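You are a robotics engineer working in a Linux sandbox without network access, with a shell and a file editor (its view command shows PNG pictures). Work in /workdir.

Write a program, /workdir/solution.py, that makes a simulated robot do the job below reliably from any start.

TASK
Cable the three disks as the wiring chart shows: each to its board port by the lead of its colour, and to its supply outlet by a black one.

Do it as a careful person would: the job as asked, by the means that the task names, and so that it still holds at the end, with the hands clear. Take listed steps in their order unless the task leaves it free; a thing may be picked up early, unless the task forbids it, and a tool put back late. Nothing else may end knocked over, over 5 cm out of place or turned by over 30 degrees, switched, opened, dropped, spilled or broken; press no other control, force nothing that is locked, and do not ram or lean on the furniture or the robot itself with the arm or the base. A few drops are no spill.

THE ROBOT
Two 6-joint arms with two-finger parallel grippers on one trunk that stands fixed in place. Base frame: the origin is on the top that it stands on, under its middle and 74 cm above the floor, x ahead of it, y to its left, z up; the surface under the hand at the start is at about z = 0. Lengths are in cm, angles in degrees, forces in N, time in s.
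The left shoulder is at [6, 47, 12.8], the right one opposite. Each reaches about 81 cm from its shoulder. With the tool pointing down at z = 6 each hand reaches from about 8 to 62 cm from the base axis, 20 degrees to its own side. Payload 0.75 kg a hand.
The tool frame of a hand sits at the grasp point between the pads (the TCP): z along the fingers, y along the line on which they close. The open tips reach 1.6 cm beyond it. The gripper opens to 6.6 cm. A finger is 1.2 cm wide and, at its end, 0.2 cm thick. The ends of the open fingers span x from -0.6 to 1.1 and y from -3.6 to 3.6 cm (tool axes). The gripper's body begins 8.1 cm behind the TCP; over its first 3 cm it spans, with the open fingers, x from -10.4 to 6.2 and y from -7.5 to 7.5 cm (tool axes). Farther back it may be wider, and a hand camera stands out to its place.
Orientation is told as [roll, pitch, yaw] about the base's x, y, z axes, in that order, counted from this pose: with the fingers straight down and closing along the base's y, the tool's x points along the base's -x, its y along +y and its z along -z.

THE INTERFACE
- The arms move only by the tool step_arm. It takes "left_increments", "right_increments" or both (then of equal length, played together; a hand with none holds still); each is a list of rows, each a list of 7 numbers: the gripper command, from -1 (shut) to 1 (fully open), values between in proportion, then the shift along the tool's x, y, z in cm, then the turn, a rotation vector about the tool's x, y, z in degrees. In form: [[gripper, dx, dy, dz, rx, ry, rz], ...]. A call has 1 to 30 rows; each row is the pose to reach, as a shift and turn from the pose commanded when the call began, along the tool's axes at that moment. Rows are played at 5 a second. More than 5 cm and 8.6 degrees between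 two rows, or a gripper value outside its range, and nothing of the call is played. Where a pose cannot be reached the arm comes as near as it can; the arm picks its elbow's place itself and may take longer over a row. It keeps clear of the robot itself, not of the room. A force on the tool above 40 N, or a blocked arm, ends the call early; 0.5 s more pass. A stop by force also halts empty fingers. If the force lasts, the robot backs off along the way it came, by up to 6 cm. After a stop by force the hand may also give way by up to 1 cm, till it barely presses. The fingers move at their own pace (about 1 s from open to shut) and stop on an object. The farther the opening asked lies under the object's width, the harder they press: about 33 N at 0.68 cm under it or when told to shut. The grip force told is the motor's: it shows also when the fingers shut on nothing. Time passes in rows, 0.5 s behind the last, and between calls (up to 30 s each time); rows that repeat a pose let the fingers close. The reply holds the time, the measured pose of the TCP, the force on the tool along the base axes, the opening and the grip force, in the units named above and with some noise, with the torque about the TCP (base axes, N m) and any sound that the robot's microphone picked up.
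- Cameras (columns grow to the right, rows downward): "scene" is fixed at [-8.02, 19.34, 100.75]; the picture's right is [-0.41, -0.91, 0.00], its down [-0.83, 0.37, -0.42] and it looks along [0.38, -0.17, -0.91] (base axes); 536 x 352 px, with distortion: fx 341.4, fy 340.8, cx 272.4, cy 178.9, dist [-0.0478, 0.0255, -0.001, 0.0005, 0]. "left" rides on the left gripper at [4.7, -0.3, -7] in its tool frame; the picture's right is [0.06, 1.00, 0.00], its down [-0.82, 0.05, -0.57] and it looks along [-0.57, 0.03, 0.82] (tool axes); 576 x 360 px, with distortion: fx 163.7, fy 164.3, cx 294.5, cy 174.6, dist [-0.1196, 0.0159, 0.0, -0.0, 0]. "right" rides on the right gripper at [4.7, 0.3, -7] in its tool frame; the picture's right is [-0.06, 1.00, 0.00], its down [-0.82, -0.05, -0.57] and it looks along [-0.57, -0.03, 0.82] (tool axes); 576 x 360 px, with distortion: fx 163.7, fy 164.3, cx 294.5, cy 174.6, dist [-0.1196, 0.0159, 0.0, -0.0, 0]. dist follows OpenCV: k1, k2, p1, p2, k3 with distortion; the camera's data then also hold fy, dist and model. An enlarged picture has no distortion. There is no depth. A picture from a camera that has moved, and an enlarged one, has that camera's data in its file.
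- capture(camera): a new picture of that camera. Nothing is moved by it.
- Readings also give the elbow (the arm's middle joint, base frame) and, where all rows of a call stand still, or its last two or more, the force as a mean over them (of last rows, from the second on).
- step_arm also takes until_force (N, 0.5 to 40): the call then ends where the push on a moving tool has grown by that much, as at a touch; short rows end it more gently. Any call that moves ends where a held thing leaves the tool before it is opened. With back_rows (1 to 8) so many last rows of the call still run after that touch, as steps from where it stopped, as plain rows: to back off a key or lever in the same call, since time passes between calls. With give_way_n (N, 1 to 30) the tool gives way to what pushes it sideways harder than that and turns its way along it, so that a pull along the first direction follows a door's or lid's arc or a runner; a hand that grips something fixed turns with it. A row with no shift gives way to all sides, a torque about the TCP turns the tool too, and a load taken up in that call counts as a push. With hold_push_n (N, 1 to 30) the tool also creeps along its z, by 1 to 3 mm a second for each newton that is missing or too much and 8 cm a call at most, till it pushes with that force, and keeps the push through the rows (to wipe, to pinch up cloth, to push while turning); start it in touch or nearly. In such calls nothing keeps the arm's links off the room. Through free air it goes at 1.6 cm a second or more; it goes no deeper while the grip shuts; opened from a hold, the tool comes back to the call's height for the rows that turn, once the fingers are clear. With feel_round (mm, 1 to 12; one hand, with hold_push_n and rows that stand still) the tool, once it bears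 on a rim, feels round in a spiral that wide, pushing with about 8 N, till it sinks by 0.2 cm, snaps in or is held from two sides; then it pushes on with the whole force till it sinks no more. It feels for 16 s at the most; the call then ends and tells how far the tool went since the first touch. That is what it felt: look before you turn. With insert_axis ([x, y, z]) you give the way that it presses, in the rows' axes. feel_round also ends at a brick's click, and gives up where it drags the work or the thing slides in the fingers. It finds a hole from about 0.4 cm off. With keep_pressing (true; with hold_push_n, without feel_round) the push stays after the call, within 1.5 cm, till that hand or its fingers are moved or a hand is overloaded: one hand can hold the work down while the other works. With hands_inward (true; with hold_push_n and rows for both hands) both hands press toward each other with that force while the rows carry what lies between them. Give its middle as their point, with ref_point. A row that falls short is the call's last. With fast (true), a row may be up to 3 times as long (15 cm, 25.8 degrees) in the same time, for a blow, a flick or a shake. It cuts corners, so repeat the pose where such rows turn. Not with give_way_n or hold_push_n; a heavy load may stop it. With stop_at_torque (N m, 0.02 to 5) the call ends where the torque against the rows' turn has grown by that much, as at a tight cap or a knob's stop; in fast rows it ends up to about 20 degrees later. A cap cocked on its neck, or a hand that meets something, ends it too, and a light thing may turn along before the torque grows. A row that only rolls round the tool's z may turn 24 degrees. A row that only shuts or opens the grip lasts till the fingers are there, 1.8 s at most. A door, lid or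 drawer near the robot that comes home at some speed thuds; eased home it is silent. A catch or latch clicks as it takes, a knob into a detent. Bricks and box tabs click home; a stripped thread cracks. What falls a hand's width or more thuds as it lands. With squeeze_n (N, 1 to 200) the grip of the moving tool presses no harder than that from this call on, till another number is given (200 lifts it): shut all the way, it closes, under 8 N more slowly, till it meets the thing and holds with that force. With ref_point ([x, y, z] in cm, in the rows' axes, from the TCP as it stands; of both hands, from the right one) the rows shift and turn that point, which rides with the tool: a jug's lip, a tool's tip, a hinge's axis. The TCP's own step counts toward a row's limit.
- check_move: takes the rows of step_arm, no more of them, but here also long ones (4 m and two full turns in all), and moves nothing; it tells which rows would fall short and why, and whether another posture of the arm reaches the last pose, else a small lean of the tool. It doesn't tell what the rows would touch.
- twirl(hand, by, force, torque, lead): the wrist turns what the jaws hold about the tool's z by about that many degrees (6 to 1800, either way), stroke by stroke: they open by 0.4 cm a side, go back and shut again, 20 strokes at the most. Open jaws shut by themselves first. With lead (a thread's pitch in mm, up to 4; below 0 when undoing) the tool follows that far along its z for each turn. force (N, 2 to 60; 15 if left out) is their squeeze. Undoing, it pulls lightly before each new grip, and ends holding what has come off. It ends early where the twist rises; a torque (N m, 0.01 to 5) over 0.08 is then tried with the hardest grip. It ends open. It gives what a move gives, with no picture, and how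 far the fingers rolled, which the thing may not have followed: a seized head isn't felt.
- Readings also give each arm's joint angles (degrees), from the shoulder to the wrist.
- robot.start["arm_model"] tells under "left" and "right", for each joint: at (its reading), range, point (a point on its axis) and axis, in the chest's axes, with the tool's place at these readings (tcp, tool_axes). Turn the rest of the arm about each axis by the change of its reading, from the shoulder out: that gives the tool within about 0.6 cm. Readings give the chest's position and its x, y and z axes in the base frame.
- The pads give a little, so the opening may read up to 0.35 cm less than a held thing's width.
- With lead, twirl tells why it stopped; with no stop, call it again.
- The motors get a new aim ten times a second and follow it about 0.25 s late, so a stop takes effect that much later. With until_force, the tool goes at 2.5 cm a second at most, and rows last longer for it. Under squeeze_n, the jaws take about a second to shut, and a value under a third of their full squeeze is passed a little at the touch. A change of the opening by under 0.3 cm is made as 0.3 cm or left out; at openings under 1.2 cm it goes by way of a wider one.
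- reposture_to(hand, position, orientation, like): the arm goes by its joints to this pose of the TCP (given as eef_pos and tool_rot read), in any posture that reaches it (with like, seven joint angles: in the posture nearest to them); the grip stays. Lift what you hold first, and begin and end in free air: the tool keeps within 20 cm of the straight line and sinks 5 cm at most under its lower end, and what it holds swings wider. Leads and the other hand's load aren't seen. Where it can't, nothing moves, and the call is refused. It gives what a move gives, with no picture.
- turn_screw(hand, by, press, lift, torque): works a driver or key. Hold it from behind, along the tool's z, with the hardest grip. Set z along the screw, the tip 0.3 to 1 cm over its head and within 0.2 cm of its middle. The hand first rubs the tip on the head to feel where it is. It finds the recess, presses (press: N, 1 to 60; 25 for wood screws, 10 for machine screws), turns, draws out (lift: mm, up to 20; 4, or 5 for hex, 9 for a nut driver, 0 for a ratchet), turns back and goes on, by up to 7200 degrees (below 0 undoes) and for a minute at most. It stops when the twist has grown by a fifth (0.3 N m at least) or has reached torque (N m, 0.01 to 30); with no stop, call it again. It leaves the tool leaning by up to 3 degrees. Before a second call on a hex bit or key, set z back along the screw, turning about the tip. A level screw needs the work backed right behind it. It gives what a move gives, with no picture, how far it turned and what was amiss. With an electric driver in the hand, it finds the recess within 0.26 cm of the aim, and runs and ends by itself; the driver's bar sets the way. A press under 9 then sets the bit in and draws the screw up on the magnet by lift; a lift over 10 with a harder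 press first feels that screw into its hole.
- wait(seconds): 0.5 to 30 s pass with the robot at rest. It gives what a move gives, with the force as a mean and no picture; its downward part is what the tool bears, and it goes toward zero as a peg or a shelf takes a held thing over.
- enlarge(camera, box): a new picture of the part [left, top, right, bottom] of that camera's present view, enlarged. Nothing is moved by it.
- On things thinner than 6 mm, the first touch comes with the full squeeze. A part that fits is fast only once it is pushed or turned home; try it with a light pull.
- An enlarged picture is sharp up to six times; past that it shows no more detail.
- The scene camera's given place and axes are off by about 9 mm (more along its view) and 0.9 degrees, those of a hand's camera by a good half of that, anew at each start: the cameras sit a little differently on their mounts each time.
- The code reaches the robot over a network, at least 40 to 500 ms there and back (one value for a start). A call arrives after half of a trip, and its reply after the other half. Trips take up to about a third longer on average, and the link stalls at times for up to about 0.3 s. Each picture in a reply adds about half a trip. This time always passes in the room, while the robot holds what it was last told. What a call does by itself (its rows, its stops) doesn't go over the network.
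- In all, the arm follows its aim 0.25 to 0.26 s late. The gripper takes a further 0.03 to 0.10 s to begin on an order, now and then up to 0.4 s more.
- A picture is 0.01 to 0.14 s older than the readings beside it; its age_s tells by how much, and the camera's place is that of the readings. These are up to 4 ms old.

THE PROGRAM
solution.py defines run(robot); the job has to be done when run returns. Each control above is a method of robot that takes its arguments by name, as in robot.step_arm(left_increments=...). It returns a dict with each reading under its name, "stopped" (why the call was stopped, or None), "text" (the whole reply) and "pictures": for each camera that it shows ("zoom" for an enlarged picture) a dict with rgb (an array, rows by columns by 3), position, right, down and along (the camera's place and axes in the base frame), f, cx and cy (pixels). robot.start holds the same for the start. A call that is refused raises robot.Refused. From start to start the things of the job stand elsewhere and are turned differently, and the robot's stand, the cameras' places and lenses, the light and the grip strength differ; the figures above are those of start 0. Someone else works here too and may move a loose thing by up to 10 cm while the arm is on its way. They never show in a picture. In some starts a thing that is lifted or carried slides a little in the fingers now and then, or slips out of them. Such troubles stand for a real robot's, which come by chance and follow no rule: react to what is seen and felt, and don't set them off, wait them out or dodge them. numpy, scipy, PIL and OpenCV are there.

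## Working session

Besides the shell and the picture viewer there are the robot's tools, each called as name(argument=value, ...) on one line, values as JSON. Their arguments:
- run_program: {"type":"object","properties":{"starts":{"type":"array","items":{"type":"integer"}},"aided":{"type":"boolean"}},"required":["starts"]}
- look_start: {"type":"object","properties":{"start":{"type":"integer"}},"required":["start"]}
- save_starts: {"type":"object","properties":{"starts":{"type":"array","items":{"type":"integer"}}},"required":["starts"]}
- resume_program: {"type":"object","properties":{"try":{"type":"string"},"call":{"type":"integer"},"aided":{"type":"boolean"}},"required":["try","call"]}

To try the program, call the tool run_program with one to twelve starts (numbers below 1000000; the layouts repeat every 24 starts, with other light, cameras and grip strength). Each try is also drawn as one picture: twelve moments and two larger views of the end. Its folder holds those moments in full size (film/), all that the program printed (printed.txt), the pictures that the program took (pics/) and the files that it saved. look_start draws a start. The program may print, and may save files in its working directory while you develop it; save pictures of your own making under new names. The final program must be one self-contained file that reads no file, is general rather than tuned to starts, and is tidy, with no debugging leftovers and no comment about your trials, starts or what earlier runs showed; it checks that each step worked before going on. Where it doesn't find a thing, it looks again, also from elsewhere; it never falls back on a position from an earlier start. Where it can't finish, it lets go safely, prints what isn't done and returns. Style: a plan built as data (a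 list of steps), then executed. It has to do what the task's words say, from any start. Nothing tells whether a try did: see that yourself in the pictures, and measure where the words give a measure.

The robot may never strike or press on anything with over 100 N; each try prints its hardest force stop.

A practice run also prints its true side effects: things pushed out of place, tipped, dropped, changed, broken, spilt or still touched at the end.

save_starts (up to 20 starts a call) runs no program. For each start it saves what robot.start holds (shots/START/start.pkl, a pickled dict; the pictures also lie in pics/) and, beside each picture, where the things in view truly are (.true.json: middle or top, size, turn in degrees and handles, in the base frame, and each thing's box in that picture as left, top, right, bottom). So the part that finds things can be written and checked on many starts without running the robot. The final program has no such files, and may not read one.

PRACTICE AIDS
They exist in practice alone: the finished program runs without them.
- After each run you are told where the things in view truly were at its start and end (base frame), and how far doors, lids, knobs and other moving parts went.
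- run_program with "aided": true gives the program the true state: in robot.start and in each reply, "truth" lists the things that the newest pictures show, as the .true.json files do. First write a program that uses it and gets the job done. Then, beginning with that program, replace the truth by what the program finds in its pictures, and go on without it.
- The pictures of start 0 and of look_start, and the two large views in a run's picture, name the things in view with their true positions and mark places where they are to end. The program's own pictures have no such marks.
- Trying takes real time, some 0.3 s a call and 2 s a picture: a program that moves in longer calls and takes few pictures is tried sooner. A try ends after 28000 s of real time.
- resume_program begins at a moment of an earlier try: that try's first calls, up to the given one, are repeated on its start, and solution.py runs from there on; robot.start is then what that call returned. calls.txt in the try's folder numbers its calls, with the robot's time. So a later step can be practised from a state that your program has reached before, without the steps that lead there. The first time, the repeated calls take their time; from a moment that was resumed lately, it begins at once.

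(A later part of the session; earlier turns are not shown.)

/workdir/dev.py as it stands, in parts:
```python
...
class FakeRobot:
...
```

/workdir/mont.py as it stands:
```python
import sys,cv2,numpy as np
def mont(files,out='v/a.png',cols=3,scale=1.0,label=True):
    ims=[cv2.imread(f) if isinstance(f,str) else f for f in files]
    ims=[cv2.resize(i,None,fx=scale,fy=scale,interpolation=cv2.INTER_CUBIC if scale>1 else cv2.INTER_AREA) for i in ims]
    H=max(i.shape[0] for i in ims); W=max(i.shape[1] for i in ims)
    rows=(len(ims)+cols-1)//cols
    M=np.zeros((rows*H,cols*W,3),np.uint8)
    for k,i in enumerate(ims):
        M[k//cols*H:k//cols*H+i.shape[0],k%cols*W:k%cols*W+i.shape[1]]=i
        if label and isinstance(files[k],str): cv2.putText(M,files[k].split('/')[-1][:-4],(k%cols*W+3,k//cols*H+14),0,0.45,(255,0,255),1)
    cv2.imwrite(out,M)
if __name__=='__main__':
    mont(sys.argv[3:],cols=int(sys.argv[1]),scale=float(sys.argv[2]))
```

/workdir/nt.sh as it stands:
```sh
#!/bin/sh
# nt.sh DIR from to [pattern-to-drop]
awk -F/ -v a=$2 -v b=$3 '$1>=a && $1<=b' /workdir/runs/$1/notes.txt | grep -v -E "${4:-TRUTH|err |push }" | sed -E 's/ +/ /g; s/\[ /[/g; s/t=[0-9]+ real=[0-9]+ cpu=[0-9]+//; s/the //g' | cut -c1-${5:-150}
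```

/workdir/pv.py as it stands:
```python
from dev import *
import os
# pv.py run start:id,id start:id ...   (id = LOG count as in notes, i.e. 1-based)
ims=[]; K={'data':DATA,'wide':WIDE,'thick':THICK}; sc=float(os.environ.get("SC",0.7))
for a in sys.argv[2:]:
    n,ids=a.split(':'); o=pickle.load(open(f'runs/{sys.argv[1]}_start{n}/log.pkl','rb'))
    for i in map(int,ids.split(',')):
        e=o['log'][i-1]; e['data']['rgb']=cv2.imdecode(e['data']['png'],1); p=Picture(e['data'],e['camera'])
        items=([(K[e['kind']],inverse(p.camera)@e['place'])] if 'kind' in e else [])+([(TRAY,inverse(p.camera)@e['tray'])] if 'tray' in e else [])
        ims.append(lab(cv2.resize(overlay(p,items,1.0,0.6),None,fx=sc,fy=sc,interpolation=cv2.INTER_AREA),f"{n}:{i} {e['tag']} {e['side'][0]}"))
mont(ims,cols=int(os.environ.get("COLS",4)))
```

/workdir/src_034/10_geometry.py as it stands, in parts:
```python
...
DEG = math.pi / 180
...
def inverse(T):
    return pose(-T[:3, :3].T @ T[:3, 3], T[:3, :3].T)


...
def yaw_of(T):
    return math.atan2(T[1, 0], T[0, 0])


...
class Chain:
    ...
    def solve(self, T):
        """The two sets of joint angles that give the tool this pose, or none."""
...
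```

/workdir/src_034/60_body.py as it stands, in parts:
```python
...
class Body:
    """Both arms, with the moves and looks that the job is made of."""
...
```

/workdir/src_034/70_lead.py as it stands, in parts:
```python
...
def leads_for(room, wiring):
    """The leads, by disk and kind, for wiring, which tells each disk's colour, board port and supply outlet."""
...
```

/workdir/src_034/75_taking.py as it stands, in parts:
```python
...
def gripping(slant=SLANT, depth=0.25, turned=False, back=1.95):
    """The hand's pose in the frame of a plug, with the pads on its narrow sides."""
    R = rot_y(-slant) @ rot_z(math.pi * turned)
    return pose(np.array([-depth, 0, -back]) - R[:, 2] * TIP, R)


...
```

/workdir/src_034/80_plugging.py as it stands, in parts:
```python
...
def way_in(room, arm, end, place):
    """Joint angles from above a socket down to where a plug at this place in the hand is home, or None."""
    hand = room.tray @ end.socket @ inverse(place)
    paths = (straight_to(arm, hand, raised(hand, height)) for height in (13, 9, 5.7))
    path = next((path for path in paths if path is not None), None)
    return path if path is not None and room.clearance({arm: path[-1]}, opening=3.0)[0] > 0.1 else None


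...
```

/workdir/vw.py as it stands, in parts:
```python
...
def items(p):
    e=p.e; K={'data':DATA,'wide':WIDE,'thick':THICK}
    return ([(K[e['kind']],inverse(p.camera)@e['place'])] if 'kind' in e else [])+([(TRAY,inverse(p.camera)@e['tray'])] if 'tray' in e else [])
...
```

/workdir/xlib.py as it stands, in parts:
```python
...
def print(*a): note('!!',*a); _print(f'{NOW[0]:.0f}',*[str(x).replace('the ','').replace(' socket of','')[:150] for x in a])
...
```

```bash
cd /workdir && export OMP_NUM_THREADS=1 && cat > t41.py <<'E'
from dev import *
for n in (4,6,7,8,11,13,15,18,19,20,22,23):
    o=pickle.load(open(f'runs/034_start{n}/log.pkl','rb')); out=[]
    for i,e in enumerate(o['log']):
        if e['tag'] in('plug_in','take') and 'place' in e and e['width']<e.get('w',{'data':1.7,'wide':2.6,'thick':1.7}[e['kind']]):
            P=inverse(e['hand'])@e['place']; s=math.atan2(P[0,2],P[2,2])/DEG
            if e['tag']=='plug_in' or e['kind']=='thick': out.append(f"{'T' if e['tag']=='take' else ''}{e['kind'][0]}{s:.0f}"+(f'#{i+1}' if s>66 else ''))
    print(n,' '.join(out[:24]))
E
python3 t41.py; ./nt.sh 034_start18 1030 1140
```

```text
4 d47 d62 d50 d55 w51 t49 w50 t50 w50 t51 d50 d49
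6 d51 d50 d50 d50 w51 t45 w53 t49 w50 t48
7 d49 d50 d50 d49 d49 d50 d52 d50 d52 d49 w52 t51 w51 t49 w52 t47 d66 d49
8 d50 d51 d51 d52 w54 t52 w45 t48 Tt58 w53 w55 t47 d69#142 d50
11 d50 d50 d50 d50 w50 t-32 t-32 w50 t54 w51 t42 d52 d46
13 d48 d62 d-15 d-17 d52 d55 w49 t49 w47 t48 w50 t50 d72#179 d45
15 d51 d50 d51 d50 w52 t46 w49 t51 w49 t46 d51 d52
18 d50 d50 d51 d50 w51 t48 w50 t45 w49 t72#120 t73#121 t49 d52 d50
19 d51 d51 d50 d49 w51 t47 w51 t48 w50 t69#121 d50 d51
20 d53 d51 d-25 d-13 d51 d50 d58 w50 w54 t48 w49 t46 w50 t74#155 t75#156 t46 d65 d51
22 d50 d48 d51 d53 d50 w50 t46 w50 t49 w52 t72#121 t73#122 t49 d49 d49
23 d49 d64 d51 d56 d49 w55 t48 w50 t49 w48 t51 d50 d120#146 d50 d51 d51 d51 d52 d52 d54 d54 d55 d55 d147#167
1039/452/112 hanging 0.44 [-3.21 -0.13 -0.11] [-0.24 0.02 -0.97] -14.58
1045/454/113 close in 0.87 [0.05 -0.07 -0.04 1.09 1.84 0.91]
1048/456/114 close in 0.88 [-0.01 -0.02 0.02 -0.05 0.68 -0.06]
1051/458/114 at grasp [0.01 -0.06 -0.06 0.07 0.1 -0.14] [-2.1 9.3 -1.4]
1053/460/115 hold 2.38 0.97 [0.02 -0. 0.01 0.11 -0.03 -0.01] [-0.31 -0. -1.93]
1053/461/115 PLUG_IN left power socket of disk 1 115 
1080/466/115 above [('held', array([8.89, 9.1 , 30.25])), ('held', array([12.89, -5.9 , 29.25]))]
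1080/467/116 tray 0.1 21.52
1084/469/117 hold 2.38 1.0 [-0.02 -0.01 -0. 0.28 -0.43 0.38] [-0.31 -0. -1.93]
1084/470/118 socket 0.86 [-0.05 0.05 -0.08 0.36 -0.09 0.18]
1084/470/118 spot (0, 0)
1101/479/118 heard: snap plug_in
1118/485/118 PLUG_IN right supply outlet 1 118 
1125/486/118 above [('seated', array([8.93, 9.19, 17.32])), ('held', array([-2.05, -4.51, 26.22]))]
1125/487/119 tray 0.38 20.67
1129/489/120 hold 1.48 0.98 [0.04 -0. -0. 0.21 1.86 0.08] [-0.15 -0.01 -2.25]
1129/489/120 !! black lead from power socket of disk 1 to supply outlet 1: plug has slid in fingers
1132/492/121 hold 1.48 0.99 [0.02 0. 0. 0.04 0.63 -0.04] [-0.14 -0.01 -2.25]
1138/495/121 HAND_OVER left supply outlet 1 121 
1138/496/122 hold 1.48 0.96 [-0.1 -0.01 0.02 -0.15 -0.26 0.59] [-0.05 0. -2.27]
```

```bash
cd /workdir && export OMP_NUM_THREADS=1 && ./nt.sh 034_start6 1357 2100 "TRUTH|RESYNC" 110 | head -40; SC=0.9 COLS=3 python3 pv.py 034 6:131,137,141
```

```text
1442/618/147 SCAN  []
1442/618/147 !! red lead from data socket of disk 1 to board port 1: there is no way to fit it
1494/640/153 SCAN  [('redd', 0.71, 46.0, 26.0)]
1494/640/153 PICK left board port 1 153 
1511/644/154 close in 0.27 [0.01 -0.01 0.02 -3.62 0.07 -0.02]
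1511/644/154 !! red lead from data socket of disk 1 to board port 1: plug isn't where it was
1566/666/160 SCAN  [('redd', 0.71, 46.0, 26.0)]
1566/666/160 PICK left board port 1 160 
1583/670/161 close in 0.23 [0.02 -0.04 0.72 -5.49 -0.07 0.04]
1583/670/161 !! red lead from data socket of disk 1 to board port 1: plug isn't where it was
1672/698/167 SCAN  [('redd', 0.75, 46.0, 26.0)]
1672/698/167 PICK left board port 1 167 
1688/702/168 close in 0.33 [-0.44 -0.83 -1.61 -2.24 -0. -0.02]
1688/702/168 !! red lead from data socket of disk 1 to board port 1: plug isn't where it was
1774/729/174 SCAN  []
1774/729/174 !! red lead from data socket of disk 1 to board port 1: there is no way to fit it
1822/749/180 SCAN  [('redd', 0.71, 46.0, 26.0)]
1822/749/180 PICK left board port 1 180 
1839/753/181 close in 0.31 [-0.27 -0.88 -1.34 -5.55 0. 0.04]
1839/753/181 !! red lead from data socket of disk 1 to board port 1: plug isn't where it was
1861/761/182 stands out 0.82 0.59 [0.4 0.03 0.15] [0.01 -0.11 0.22 -0.13 1.58 0.51] [0.07 0.05 -0.15]
1861/761/182 INSPECT board port 3 182 -0.15
1862/763/183 stands out 0.84 0.66 [0.4 0.01 0.16] [0.19 -0.1 0.1 -0.85 1. -0.03] [0.04 0.02 -0.14]
1862/763/183 INSPECT board port 2 183 -0.16
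1871/766/184 stands out 0.72 0.52 [0.4 -6.18 3.33] [0.02 -0.04 -0.22 -0.24 -10.14 -0.54] [0.17 0.38 -0.17]
1871/766/184 INSPECT data socket of disk 2 184 0.32
1877/768/185 stands out 0.81 0.8 [0.4 -0.01 0.05] [0.07 -0.15 0.06 -0.48 4.43 -0.34] [-0.05 0.01 -0.14]
1877/768/185 INSPECT power socket of disk 1 185 -0.05
1883/770/186 stands out 0.65 0.54 [0.4 -1.87 0.84] [0.32 0.36 -0.32 -0.22 -3.97 2.12] [0.12 -0.05 0.09]
1883/770/186 INSPECT data socket of disk 2 186 0.38
1885/772/187 stands out 0.77 0.71 [0.4 -0.19 0.16] [0.12 0.04 0.09 -0.71 -4.47 0.24] [0.05 0.04 -0.07]
1885/772/187 INSPECT data socket of disk 2 187 -0.16
1899/776/188 stands out 0.9 0.69 [0.54 0. 0.07] [0.13 0.25 0.03 -2.55 1.61 -0.96] [0.1 0.09 -0.19]
1899/776/188 INSPECT supply outlet 3 188 -0.07
1900/778/189 stands out 0.97 0.67 [0.54 -0. 0.06] [0.19 0.24 -0.01 -0.56 1.22 -0.81] [0.06 0.11 -0.22]
1900/778/189 INSPECT supply outlet 2 189 -0.06
1902/780/190 stands out 0.92 0.67 [0.54 0.01 0.06] [-0.13 0.2 0.14 -0.19 0.91 0.41] [0.03 0.09 -0.22]
1902/780/190 INSPECT supply outlet 1 190 -0.06
1908/782/191 stands out 0.92 0.82 [0.4 0.04 0.12] [0.39 -0.31 0.04 1.16 -1.26 0.43] [0.17 -0.24 0.2 ]
1908/782/191 INSPECT power socket of disk 3 191 -0.12
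```

View /workdir/v/a.png

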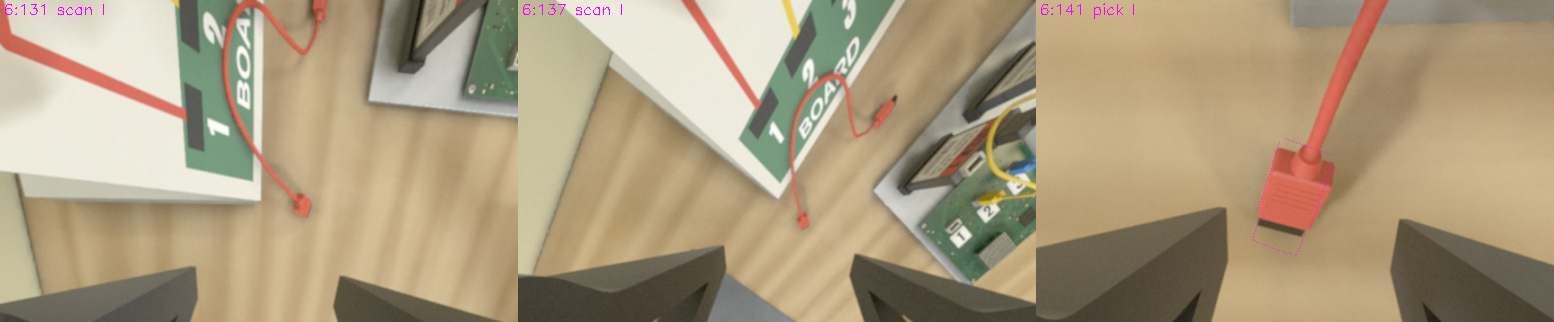

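```bash
cd /workdir && export OMP_NUM_THREADS=1 && cat sim.py && cat sim2.py && cat > t42.py <<'E'
from dev import *
L=pickle.load(open('layouts.pkl','rb'))
print({n:(L[n][0][:2,3].round().tolist(),round(yaw_of(L[n][0])/DEG)) for n in sorted(L)})
b=Body(FakeRobot(16)); print(b.robot.start['arm_model']['right']['range']); b.room.tray,b.room.chart=L[16][:2]
leads=leads_for(b.room,{1:('red',1,1),2:('yellow',2,2),3:('blue',3,3)})
for key,l in leads.items():
  for e in l.ends:
    for arm in b.arms:
        out=[]
        for s in (10,20,30,40,50,60,70,78):
            h=b.room.tray@e.socket@gripping(s*DEG); q=arm.chain.solve(h@inverse(arm.bend))
            out.append(f"{s}:{q[0][2]/DEG:.0f}{'+' if way_in(b.room,arm,e,inverse(gripping(s*DEG))) is not None else '-'}" if q else f'{s}:x')
        print(e.name[4:],arm.side[0],*out)
E
python3 t42.py
```

```text
import dev
from dev import *
import traceback
G=dev.__dict__; G['note']=lambda *a:None; G['snapshot']=lambda *a:None; G['U6']=np.ones(6); rng=np.random.default_rng(1)
class Pic:
    e={}
    def __init__(s,c): s.camera=c
ROWS=[0]; SING=[0]
def play(self,paths,hold=0,strain=None):
    ROWS[0]+=len(next(iter(paths.values()))); SING[0]+=np.any([np.abs(np.array(r)[:,4])<STRAIGHT_WRIST for r in paths.values()],axis=0).sum()
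    for arm,rows in paths.items():
        arm.told=arm.joints=rows[-1]-arm.offsets; arm.reading=arm.command=arm.chain.tool(arm.told)
        if arm.opening>0: arm.width=arm.opening
def grip(self,arm,opening,**o): arm.opening=opening; arm.width=opening or 1.48
Body.play=play; Body.grip=grip; Body.wait=lambda s,t:None; Body.look=lambda s,arm,*a,**k:Pic(arm.hand@arm.mount); Body.get_in_step=lambda s,a:setattr(a,"in_step",True); G["follow_tray"]=lambda *a:0; G['check_grip']=lambda *a:None
G['check_hold']=lambda b,e:None
G['refit_plug']=lambda p,c,k,g,s,e:(g,0.9)
HID={}
def hanging(pics,colour,kind,guess,reach):
    end=[e for e in BODY.room.lead.ends if e.state=='hanging'][0]; holder=BODY.room.lead.other(end).arm; key=id(end.place)
    if key not in HID: HID[key]=(end.place,inverse(holder.hand)@pose(rng.normal(0,1.5,3))@end.place@motion(np.r_[0,0,0,rng.normal(0,8,2)*DEG,rng.normal(0,20)*DEG]))
    return 0.7,holder.hand@HID[key][1]
G['hanging_plug']=hanging
G['sight_socket']=lambda body,arm,end,plug: body.room.tray@end.socket
G['push']=lambda b,a,e,s:set_down(b,a,e,s) or True
G['standing_out']=lambda *a:0.0
_way=Room.way
def way(self,goals):
    t=time.time(); r=_way(self,goals)
    if DBG and (r is None or time.time()-t>3):
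        paths={a:np.linspace(a.aim,q,9) for a,q in goals.items()}
        print('   way',r is not None,round(time.time()-t,1),[(a.side,(a.aim/DEG).round(),(q/DEG).round()) for a,q in goals.items()]); print(self.margins(paths).round(1))
    return r
Room.way=way; DBG=len(sys.argv)>2 and sys.argv[2]=='d'
def layout(n):
    f='layouts.pkl'; D=pickle.load(open(f,'rb')) if glob.glob(f) else {}
    return D[n]
def simulate(n,order=ORDER,verbose=False):
    global BODY
    tray,chart,plugs=layout(n); body=BODY=Body(FakeRobot(n)); room=body.room; room.tray,room.chart=tray,chart
    body.plugs=[Sighting(s,c,{'data':DATA,'wide':WIDE,'thick':THICK}[k],T) for s,c,k,T in plugs]
    PL=list(body.plugs)
    for arm in body.arms: play(body,{arm:REST[None]})
    leads=leads_for(room,{1:('red',1,1),2:('yellow',2,2),3:('blue',3,3)}); t0=time.time(); ROWS[0]=SING[0]=0; out=[]
    for k in order:
        lead=room.lead=leads[k]; body.plugs=[p for p in PL if p.colour==lead.colour]; s=f'{lead.colour[:3]}{k[0]}:'
        try:
            for step in plan_lead(body,lead):
                s+=f' {step.action.__name__[:4]}-{step.arm.side[0]}{lead.ends.index(step.end)}'; t=time.time()
                if step.action is pick: near=sorted((o for o in PL if o.colour==lead.colour),key=lambda o:gap(o.place,step.details[0].place)[0])[:2]; PL=[o for o in PL if not any(o is k for k in near)]
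                step.action(body,lead,step.end,step.arm,*step.details)
                if time.time()-t>4: s+=f'[{time.time()-t:.0f}s]'
        except Trouble as e:
            s+=f' !!{e} @'+'/'.join(f.name for f in traceback.extract_tb(e.__traceback__)[1:])
            for arm in body.arms: arm.opening=OPEN; arm.load=np.zeros(3); play(body,{arm:REST[None]})
        out.append(s)
    print(n,tray[:2,3],f'{time.time()-t0:.0f}s rows',ROWS[0],'singular',SING[0]); print('   '+'\n   '.join(s for s in out if verbose or '!!' in s or '[' in s))
if __name__=='__main__':
    for n in eval(sys.argv[1]): simulate(n,verbose=len(sys.argv)>2)
import sys; ARGS=sys.argv[1:]; sys.argv=['x']
import sim
from sim import *
import random
G['LOG']=[]; G['TAG']=['']; G['clock']=lambda:''
def note(*a):
    if a[0].isupper() and a[0]!='INSPECT': print(' ',a[0].lower()[:6]+'-'+a[1][0]+('0' if 'disk' in a[2] else '1'),end='')
G['note']=note
G['print']=lambda s:print('\n   !',s.replace('the ','').replace('socket of ','')[:90],end='')
P=float(ARGS[1])
def risk(p,what):
    if random.random()<p*P: raise Trouble('injected '+what)
G['check_grip']=lambda *a:risk(0.3,'grip')
G['check_hold']=lambda b,e:risk(0.12,'hold')
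def push(b,a,e,s):
    set_down(b,a,e,s); ok=random.random()>0.3*P; b.heard['snap']+=ok; return ok
G['push']=push
G['standing_out']=lambda *a:0.7 if (hash(a[2].name)+int(a[0].time/300))%9==0 else 0.0
_play=Body.play
def play2(self,paths,hold=0,strain=None):
    self.time+=0.2*len(next(iter(paths.values())))+1; _play(self,paths); risk(0.004,'stop')
Body.play=play2
def survey_(body):
    sim.BODY=body; tray,chart,plugs=layout(N); body.room.tray,body.room.chart=tray,chart
    body.PL=[Sighting(s,c,{'data':DATA,'wide':WIDE,'thick':THICK}[k],T) for s,c,k,T in plugs]
    for arm in body.arms: play(body,{arm:REST[None]})
    body.leads=leads_for(body.room,{1:('red',1,1),2:('yellow',2,2),3:('blue',3,3)})
def scan_table(body,colour,turn):
    print(f'\n{body.time:.0f} {colour}:',end='')
    body.plugs=[p for p in body.PL if p.colour==colour]; body.cables=[(apply(p.place,(0,0,-8))*(1,1,0)+(0,0,.25),math.atan2(p.place[1,2],p.place[0,2])) for p in body.plugs]
    if random.random()<0.2*P: body.plugs=[]
G['scan_table']=scan_table; JOB[0]=(survey_,)
for N in eval(ARGS[0]):
    random.seed(N); t=time.time(); run(FakeRobot(N)); print('\n== layout',N,'time',round(sim.BODY.time),'real',round(time.time()-t),[l.fitted for l in sim.BODY.leads.values()])
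{1: ([31.0, -6.0], -1), 2: ([28.0, -6.0], -6), 3: ([32.0, -7.0], -3), 4: ([37.0, 0.0], -1), 5: ([23.0, -6.0], 5), 6: ([28.0, 1.0], -1), 7: ([32.0, -10.0], -4), 8: ([28.0, -6.0], 1), 9: ([29.0, -1.0], 7), 10: ([33.0, -5.0], -1), 11: ([28.0, -0.0], -1), 12: ([34.0, -7.0], 5), 13: ([32.0, -6.0], -10), 14: ([28.0, 0.0], 3), 15: ([25.0, -1.0], -8), 16: ([28.0, -27.0], 8), 18: ([34.0, -5.0], 3), 19: ([32.0, -6.0], -1), 20: ([25.0, -2.0], -2), 21: ([26.0, -6.0], 1), 22: ([27.0, -6.0], 8), 23: ([33.0, -2.0], 0)}
[[-175.0, 175.0], [-104.0, 70.0], [0.0, 0.0], [2.0, 178.0], [-175.0, 175.0], [-105.0, 126.0], [-175.0, 175.0]]
data socket of disk 1 l 10:x 20:x 30:x 40:x 50:x 60:x 70:x 78:x
data socket of disk 1 r 10:88+ 20:95+ 30:103+ 40:110+ 50:115+ 60:120+ 70:124+ 78:126+
d port 1 l 10:x 20:x 30:x 40:x 50:x 60:x 70:x 78:x
d port 1 r 10:111+ 20:117+ 30:122+ 40:126+ 50:129+ 60:131+ 70:131- 78:131-
power socket of disk 1 l 10:x 20:x 30:x 40:x 50:x 60:x 70:x 78:x
power socket of disk 1 r 10:93+ 20:101+ 30:108+ 40:115+ 50:121+ 60:126+ 70:131+ 78:133+
ly outlet 1 l 10:x 20:x 30:x 40:x 50:x 60:x 70:x 78:x
ly outlet 1 r 10:134+ 20:140+ 30:146+ 40:152+ 50:157- 60:162- 70:166- 78:167-
data socket of disk 2 l 10:x 20:x 30:x 40:x 50:x 60:x 70:x 78:x
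data socket of disk 2 r 10:104+ 20:111+ 30:119+ 40:126+ 50:133+ 60:139+ 70:143+ 78:146+
d port 2 l 10:x 20:x 30:x 40:x 50:x 60:x 70:x 78:x
d port 2 r 10:119+ 20:125+ 30:130+ 40:134+ 50:138+ 60:140+ 70:141- 78:141-
power socket of disk 2 l 10:x 20:x 30:x 40:x 50:x 60:x 70:x 78:x
power socket of disk 2 r 10:107+ 20:115+ 30:123+ 40:130+ 50:137+ 60:143+ 70:148+ 78:151+
ly outlet 2 l 10:x 20:x 30:x 40:x 50:x 60:x 70:x 78:x
ly outlet 2 r 10:137+ 20:144+ 30:150+ 40:157- 50:163- 60:169- 70:173- 78:175-
data socket of disk 3 l 10:x 20:x 30:x 40:x 50:x 60:x 70:x 78:x
data socket of disk 3 r 10:113+ 20:121+ 30:129+ 40:137+ 50:144+ 60:151+ 70:157- 78:160-
d port 3 l 10:x 20:x 30:x 40:x 50:x 60:x 70:x 78:x
d port 3 r 10:126+ 20:132+ 30:138+ 40:143+ 50:146+ 60:149- 70:150- 78:150-
power socket of disk 3 l 10:x 20:x 30:x 40:x 50:x 60:x 70:x 78:x
power socket of disk 3 r 10:114+ 20:122+ 30:130+ 40:138+ 50:146+ 60:153+ 70:159- 78:163-
ly outlet 3 l 10:x 20:x 30:x 40:x 50:x 60:x 70:x 78:x
ly outlet 3 r 10:139+ 20:146+ 30:153+ 40:160- 50:167- 60:174- 70:180- 78:183-
```

```bash
cd /workdir && ls *.py | tr '\n' ' '; grep -l -i "resum" *.py runs/*/printed.txt runs/*/calls.txt | head; ./nt.sh 034_start23 1340 1392; grep -n -E "^(6[0-2][0-9])\b" runs/034_start23/calls.txt | cut -c1-100 | head -5; head -3 runs/034_start23/calls.txt
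```

```text
armfit.py ba0.py ba1.py ba2.py chk.py dev.py e1.py e2.py e3.py e4.py e5.py e6.py e7.py e8.py e9.py ed.py ff.py geo.py lib0.py mont.py ps.py pv.py sim.py sim2.py solution.py sp.py t1.py t10.py t11.py t12.py t13.py t14.py t15.py t16.py t17.py t18.py t19.py t2.py t20.py t21.py t22.py t23.py t24.py t25.py t26.py t27.py t28.py t29.py t3.py t30.py t31.py t32.py t33.py t34.py t35.py t4.py t40.py t41.py t42.py t5.py t6.py t7.py t8.py t9.py traym.py vw.py wd.py x1.py x10.py x2.py x3.py x4.py x5.py x6.py x7.py x8.py x9.py xc.py xlib.py 1350/583/140 hanging 0.63 [0.9 0.49 -1.52] [0.08 0.02 -1. ] 2.93
1354/585/141 close in 0.95 [-0.24 0. 0.24 -0.32 0.3 3.32]
1356/587/142 close in 0.95 [-0.02 0. 0.01 -0.01 0.26 0.28]
1359/589/143 close in 0.93 [0.02 -0.02 -0.11 0.08 -0.01 0.7 ]
1362/591/143 at grasp [-0.19 0.16 -0.08 -0.16 -0.25 0.02] [-1.8 6.6 1.2]
1364/593/144 hold 1.48 0.92 [0.04 -0. -0.08 0.28 -0.22 0.14] [-0.45 -0. -2.11]
1364/594/144 PLUG_IN left data socket of disk 1 144 
1372/595/144 ASTRAY [('l', array([64., 12., 79., 129., -68., -109.]), array([3., -0., 9., -15., 15., 0.])), ('r', array([43., -5., 102., 23., 28., -28
1372/595/144 !! red lead from data socket of disk 1 to board port 1: stopped in row 25 (right hand): force on tool passed its limit at 40 N (readings 
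1374/598/145 hold 1.48 0.97 [-0.02 -0.01 0. 0.07 -0.17 0.24] [-0.44 -0. -2.11]
1374/599/146 hold 1.51 0.8 [0.78 0.03 -0.95 0.07 45.44 2.86] [-0.2 0.02 -1.48]
1374/599/146 PLUG_IN left data socket of disk 1 146 
1374/599/146 RESYNC left False [66. 11. 88. 115. -53. -108.] [-0. 0. -0. -0. 0. 0.]
1377/600/146 RESYNC right False [51. -6. 92. 21. 33. -25.] [0. 0. -0. -1. 0. 0.]
1380/602/146 above [('held', array([8.89, 12.3 , 30.24])), ('pinched', array([12.89, 0.3 , 32.24]))]
1380/603/147 tray 0.14 26.61
1384/605/148 hold 1.48 0.92 [-0. -0. 0. 0.07 0.37 0.24] [-0.42 -0. -2.12]
1384/606/149 socket 0.82 [0.02 -0.02 -0.15 0. -0.06 0.09]
1384/606/149 spot (0, 0)
600:600 1377.1 s reposture_to
601:601 1378.1 s reposture_to
602:602 1380.3 s step_arm
603:603 1380.5 s enlarge
604:604 1384.5 s step_arm
1 1.2 s reposture_to
2 2.2 s reposture_to
3 7.3 s step_arm
```

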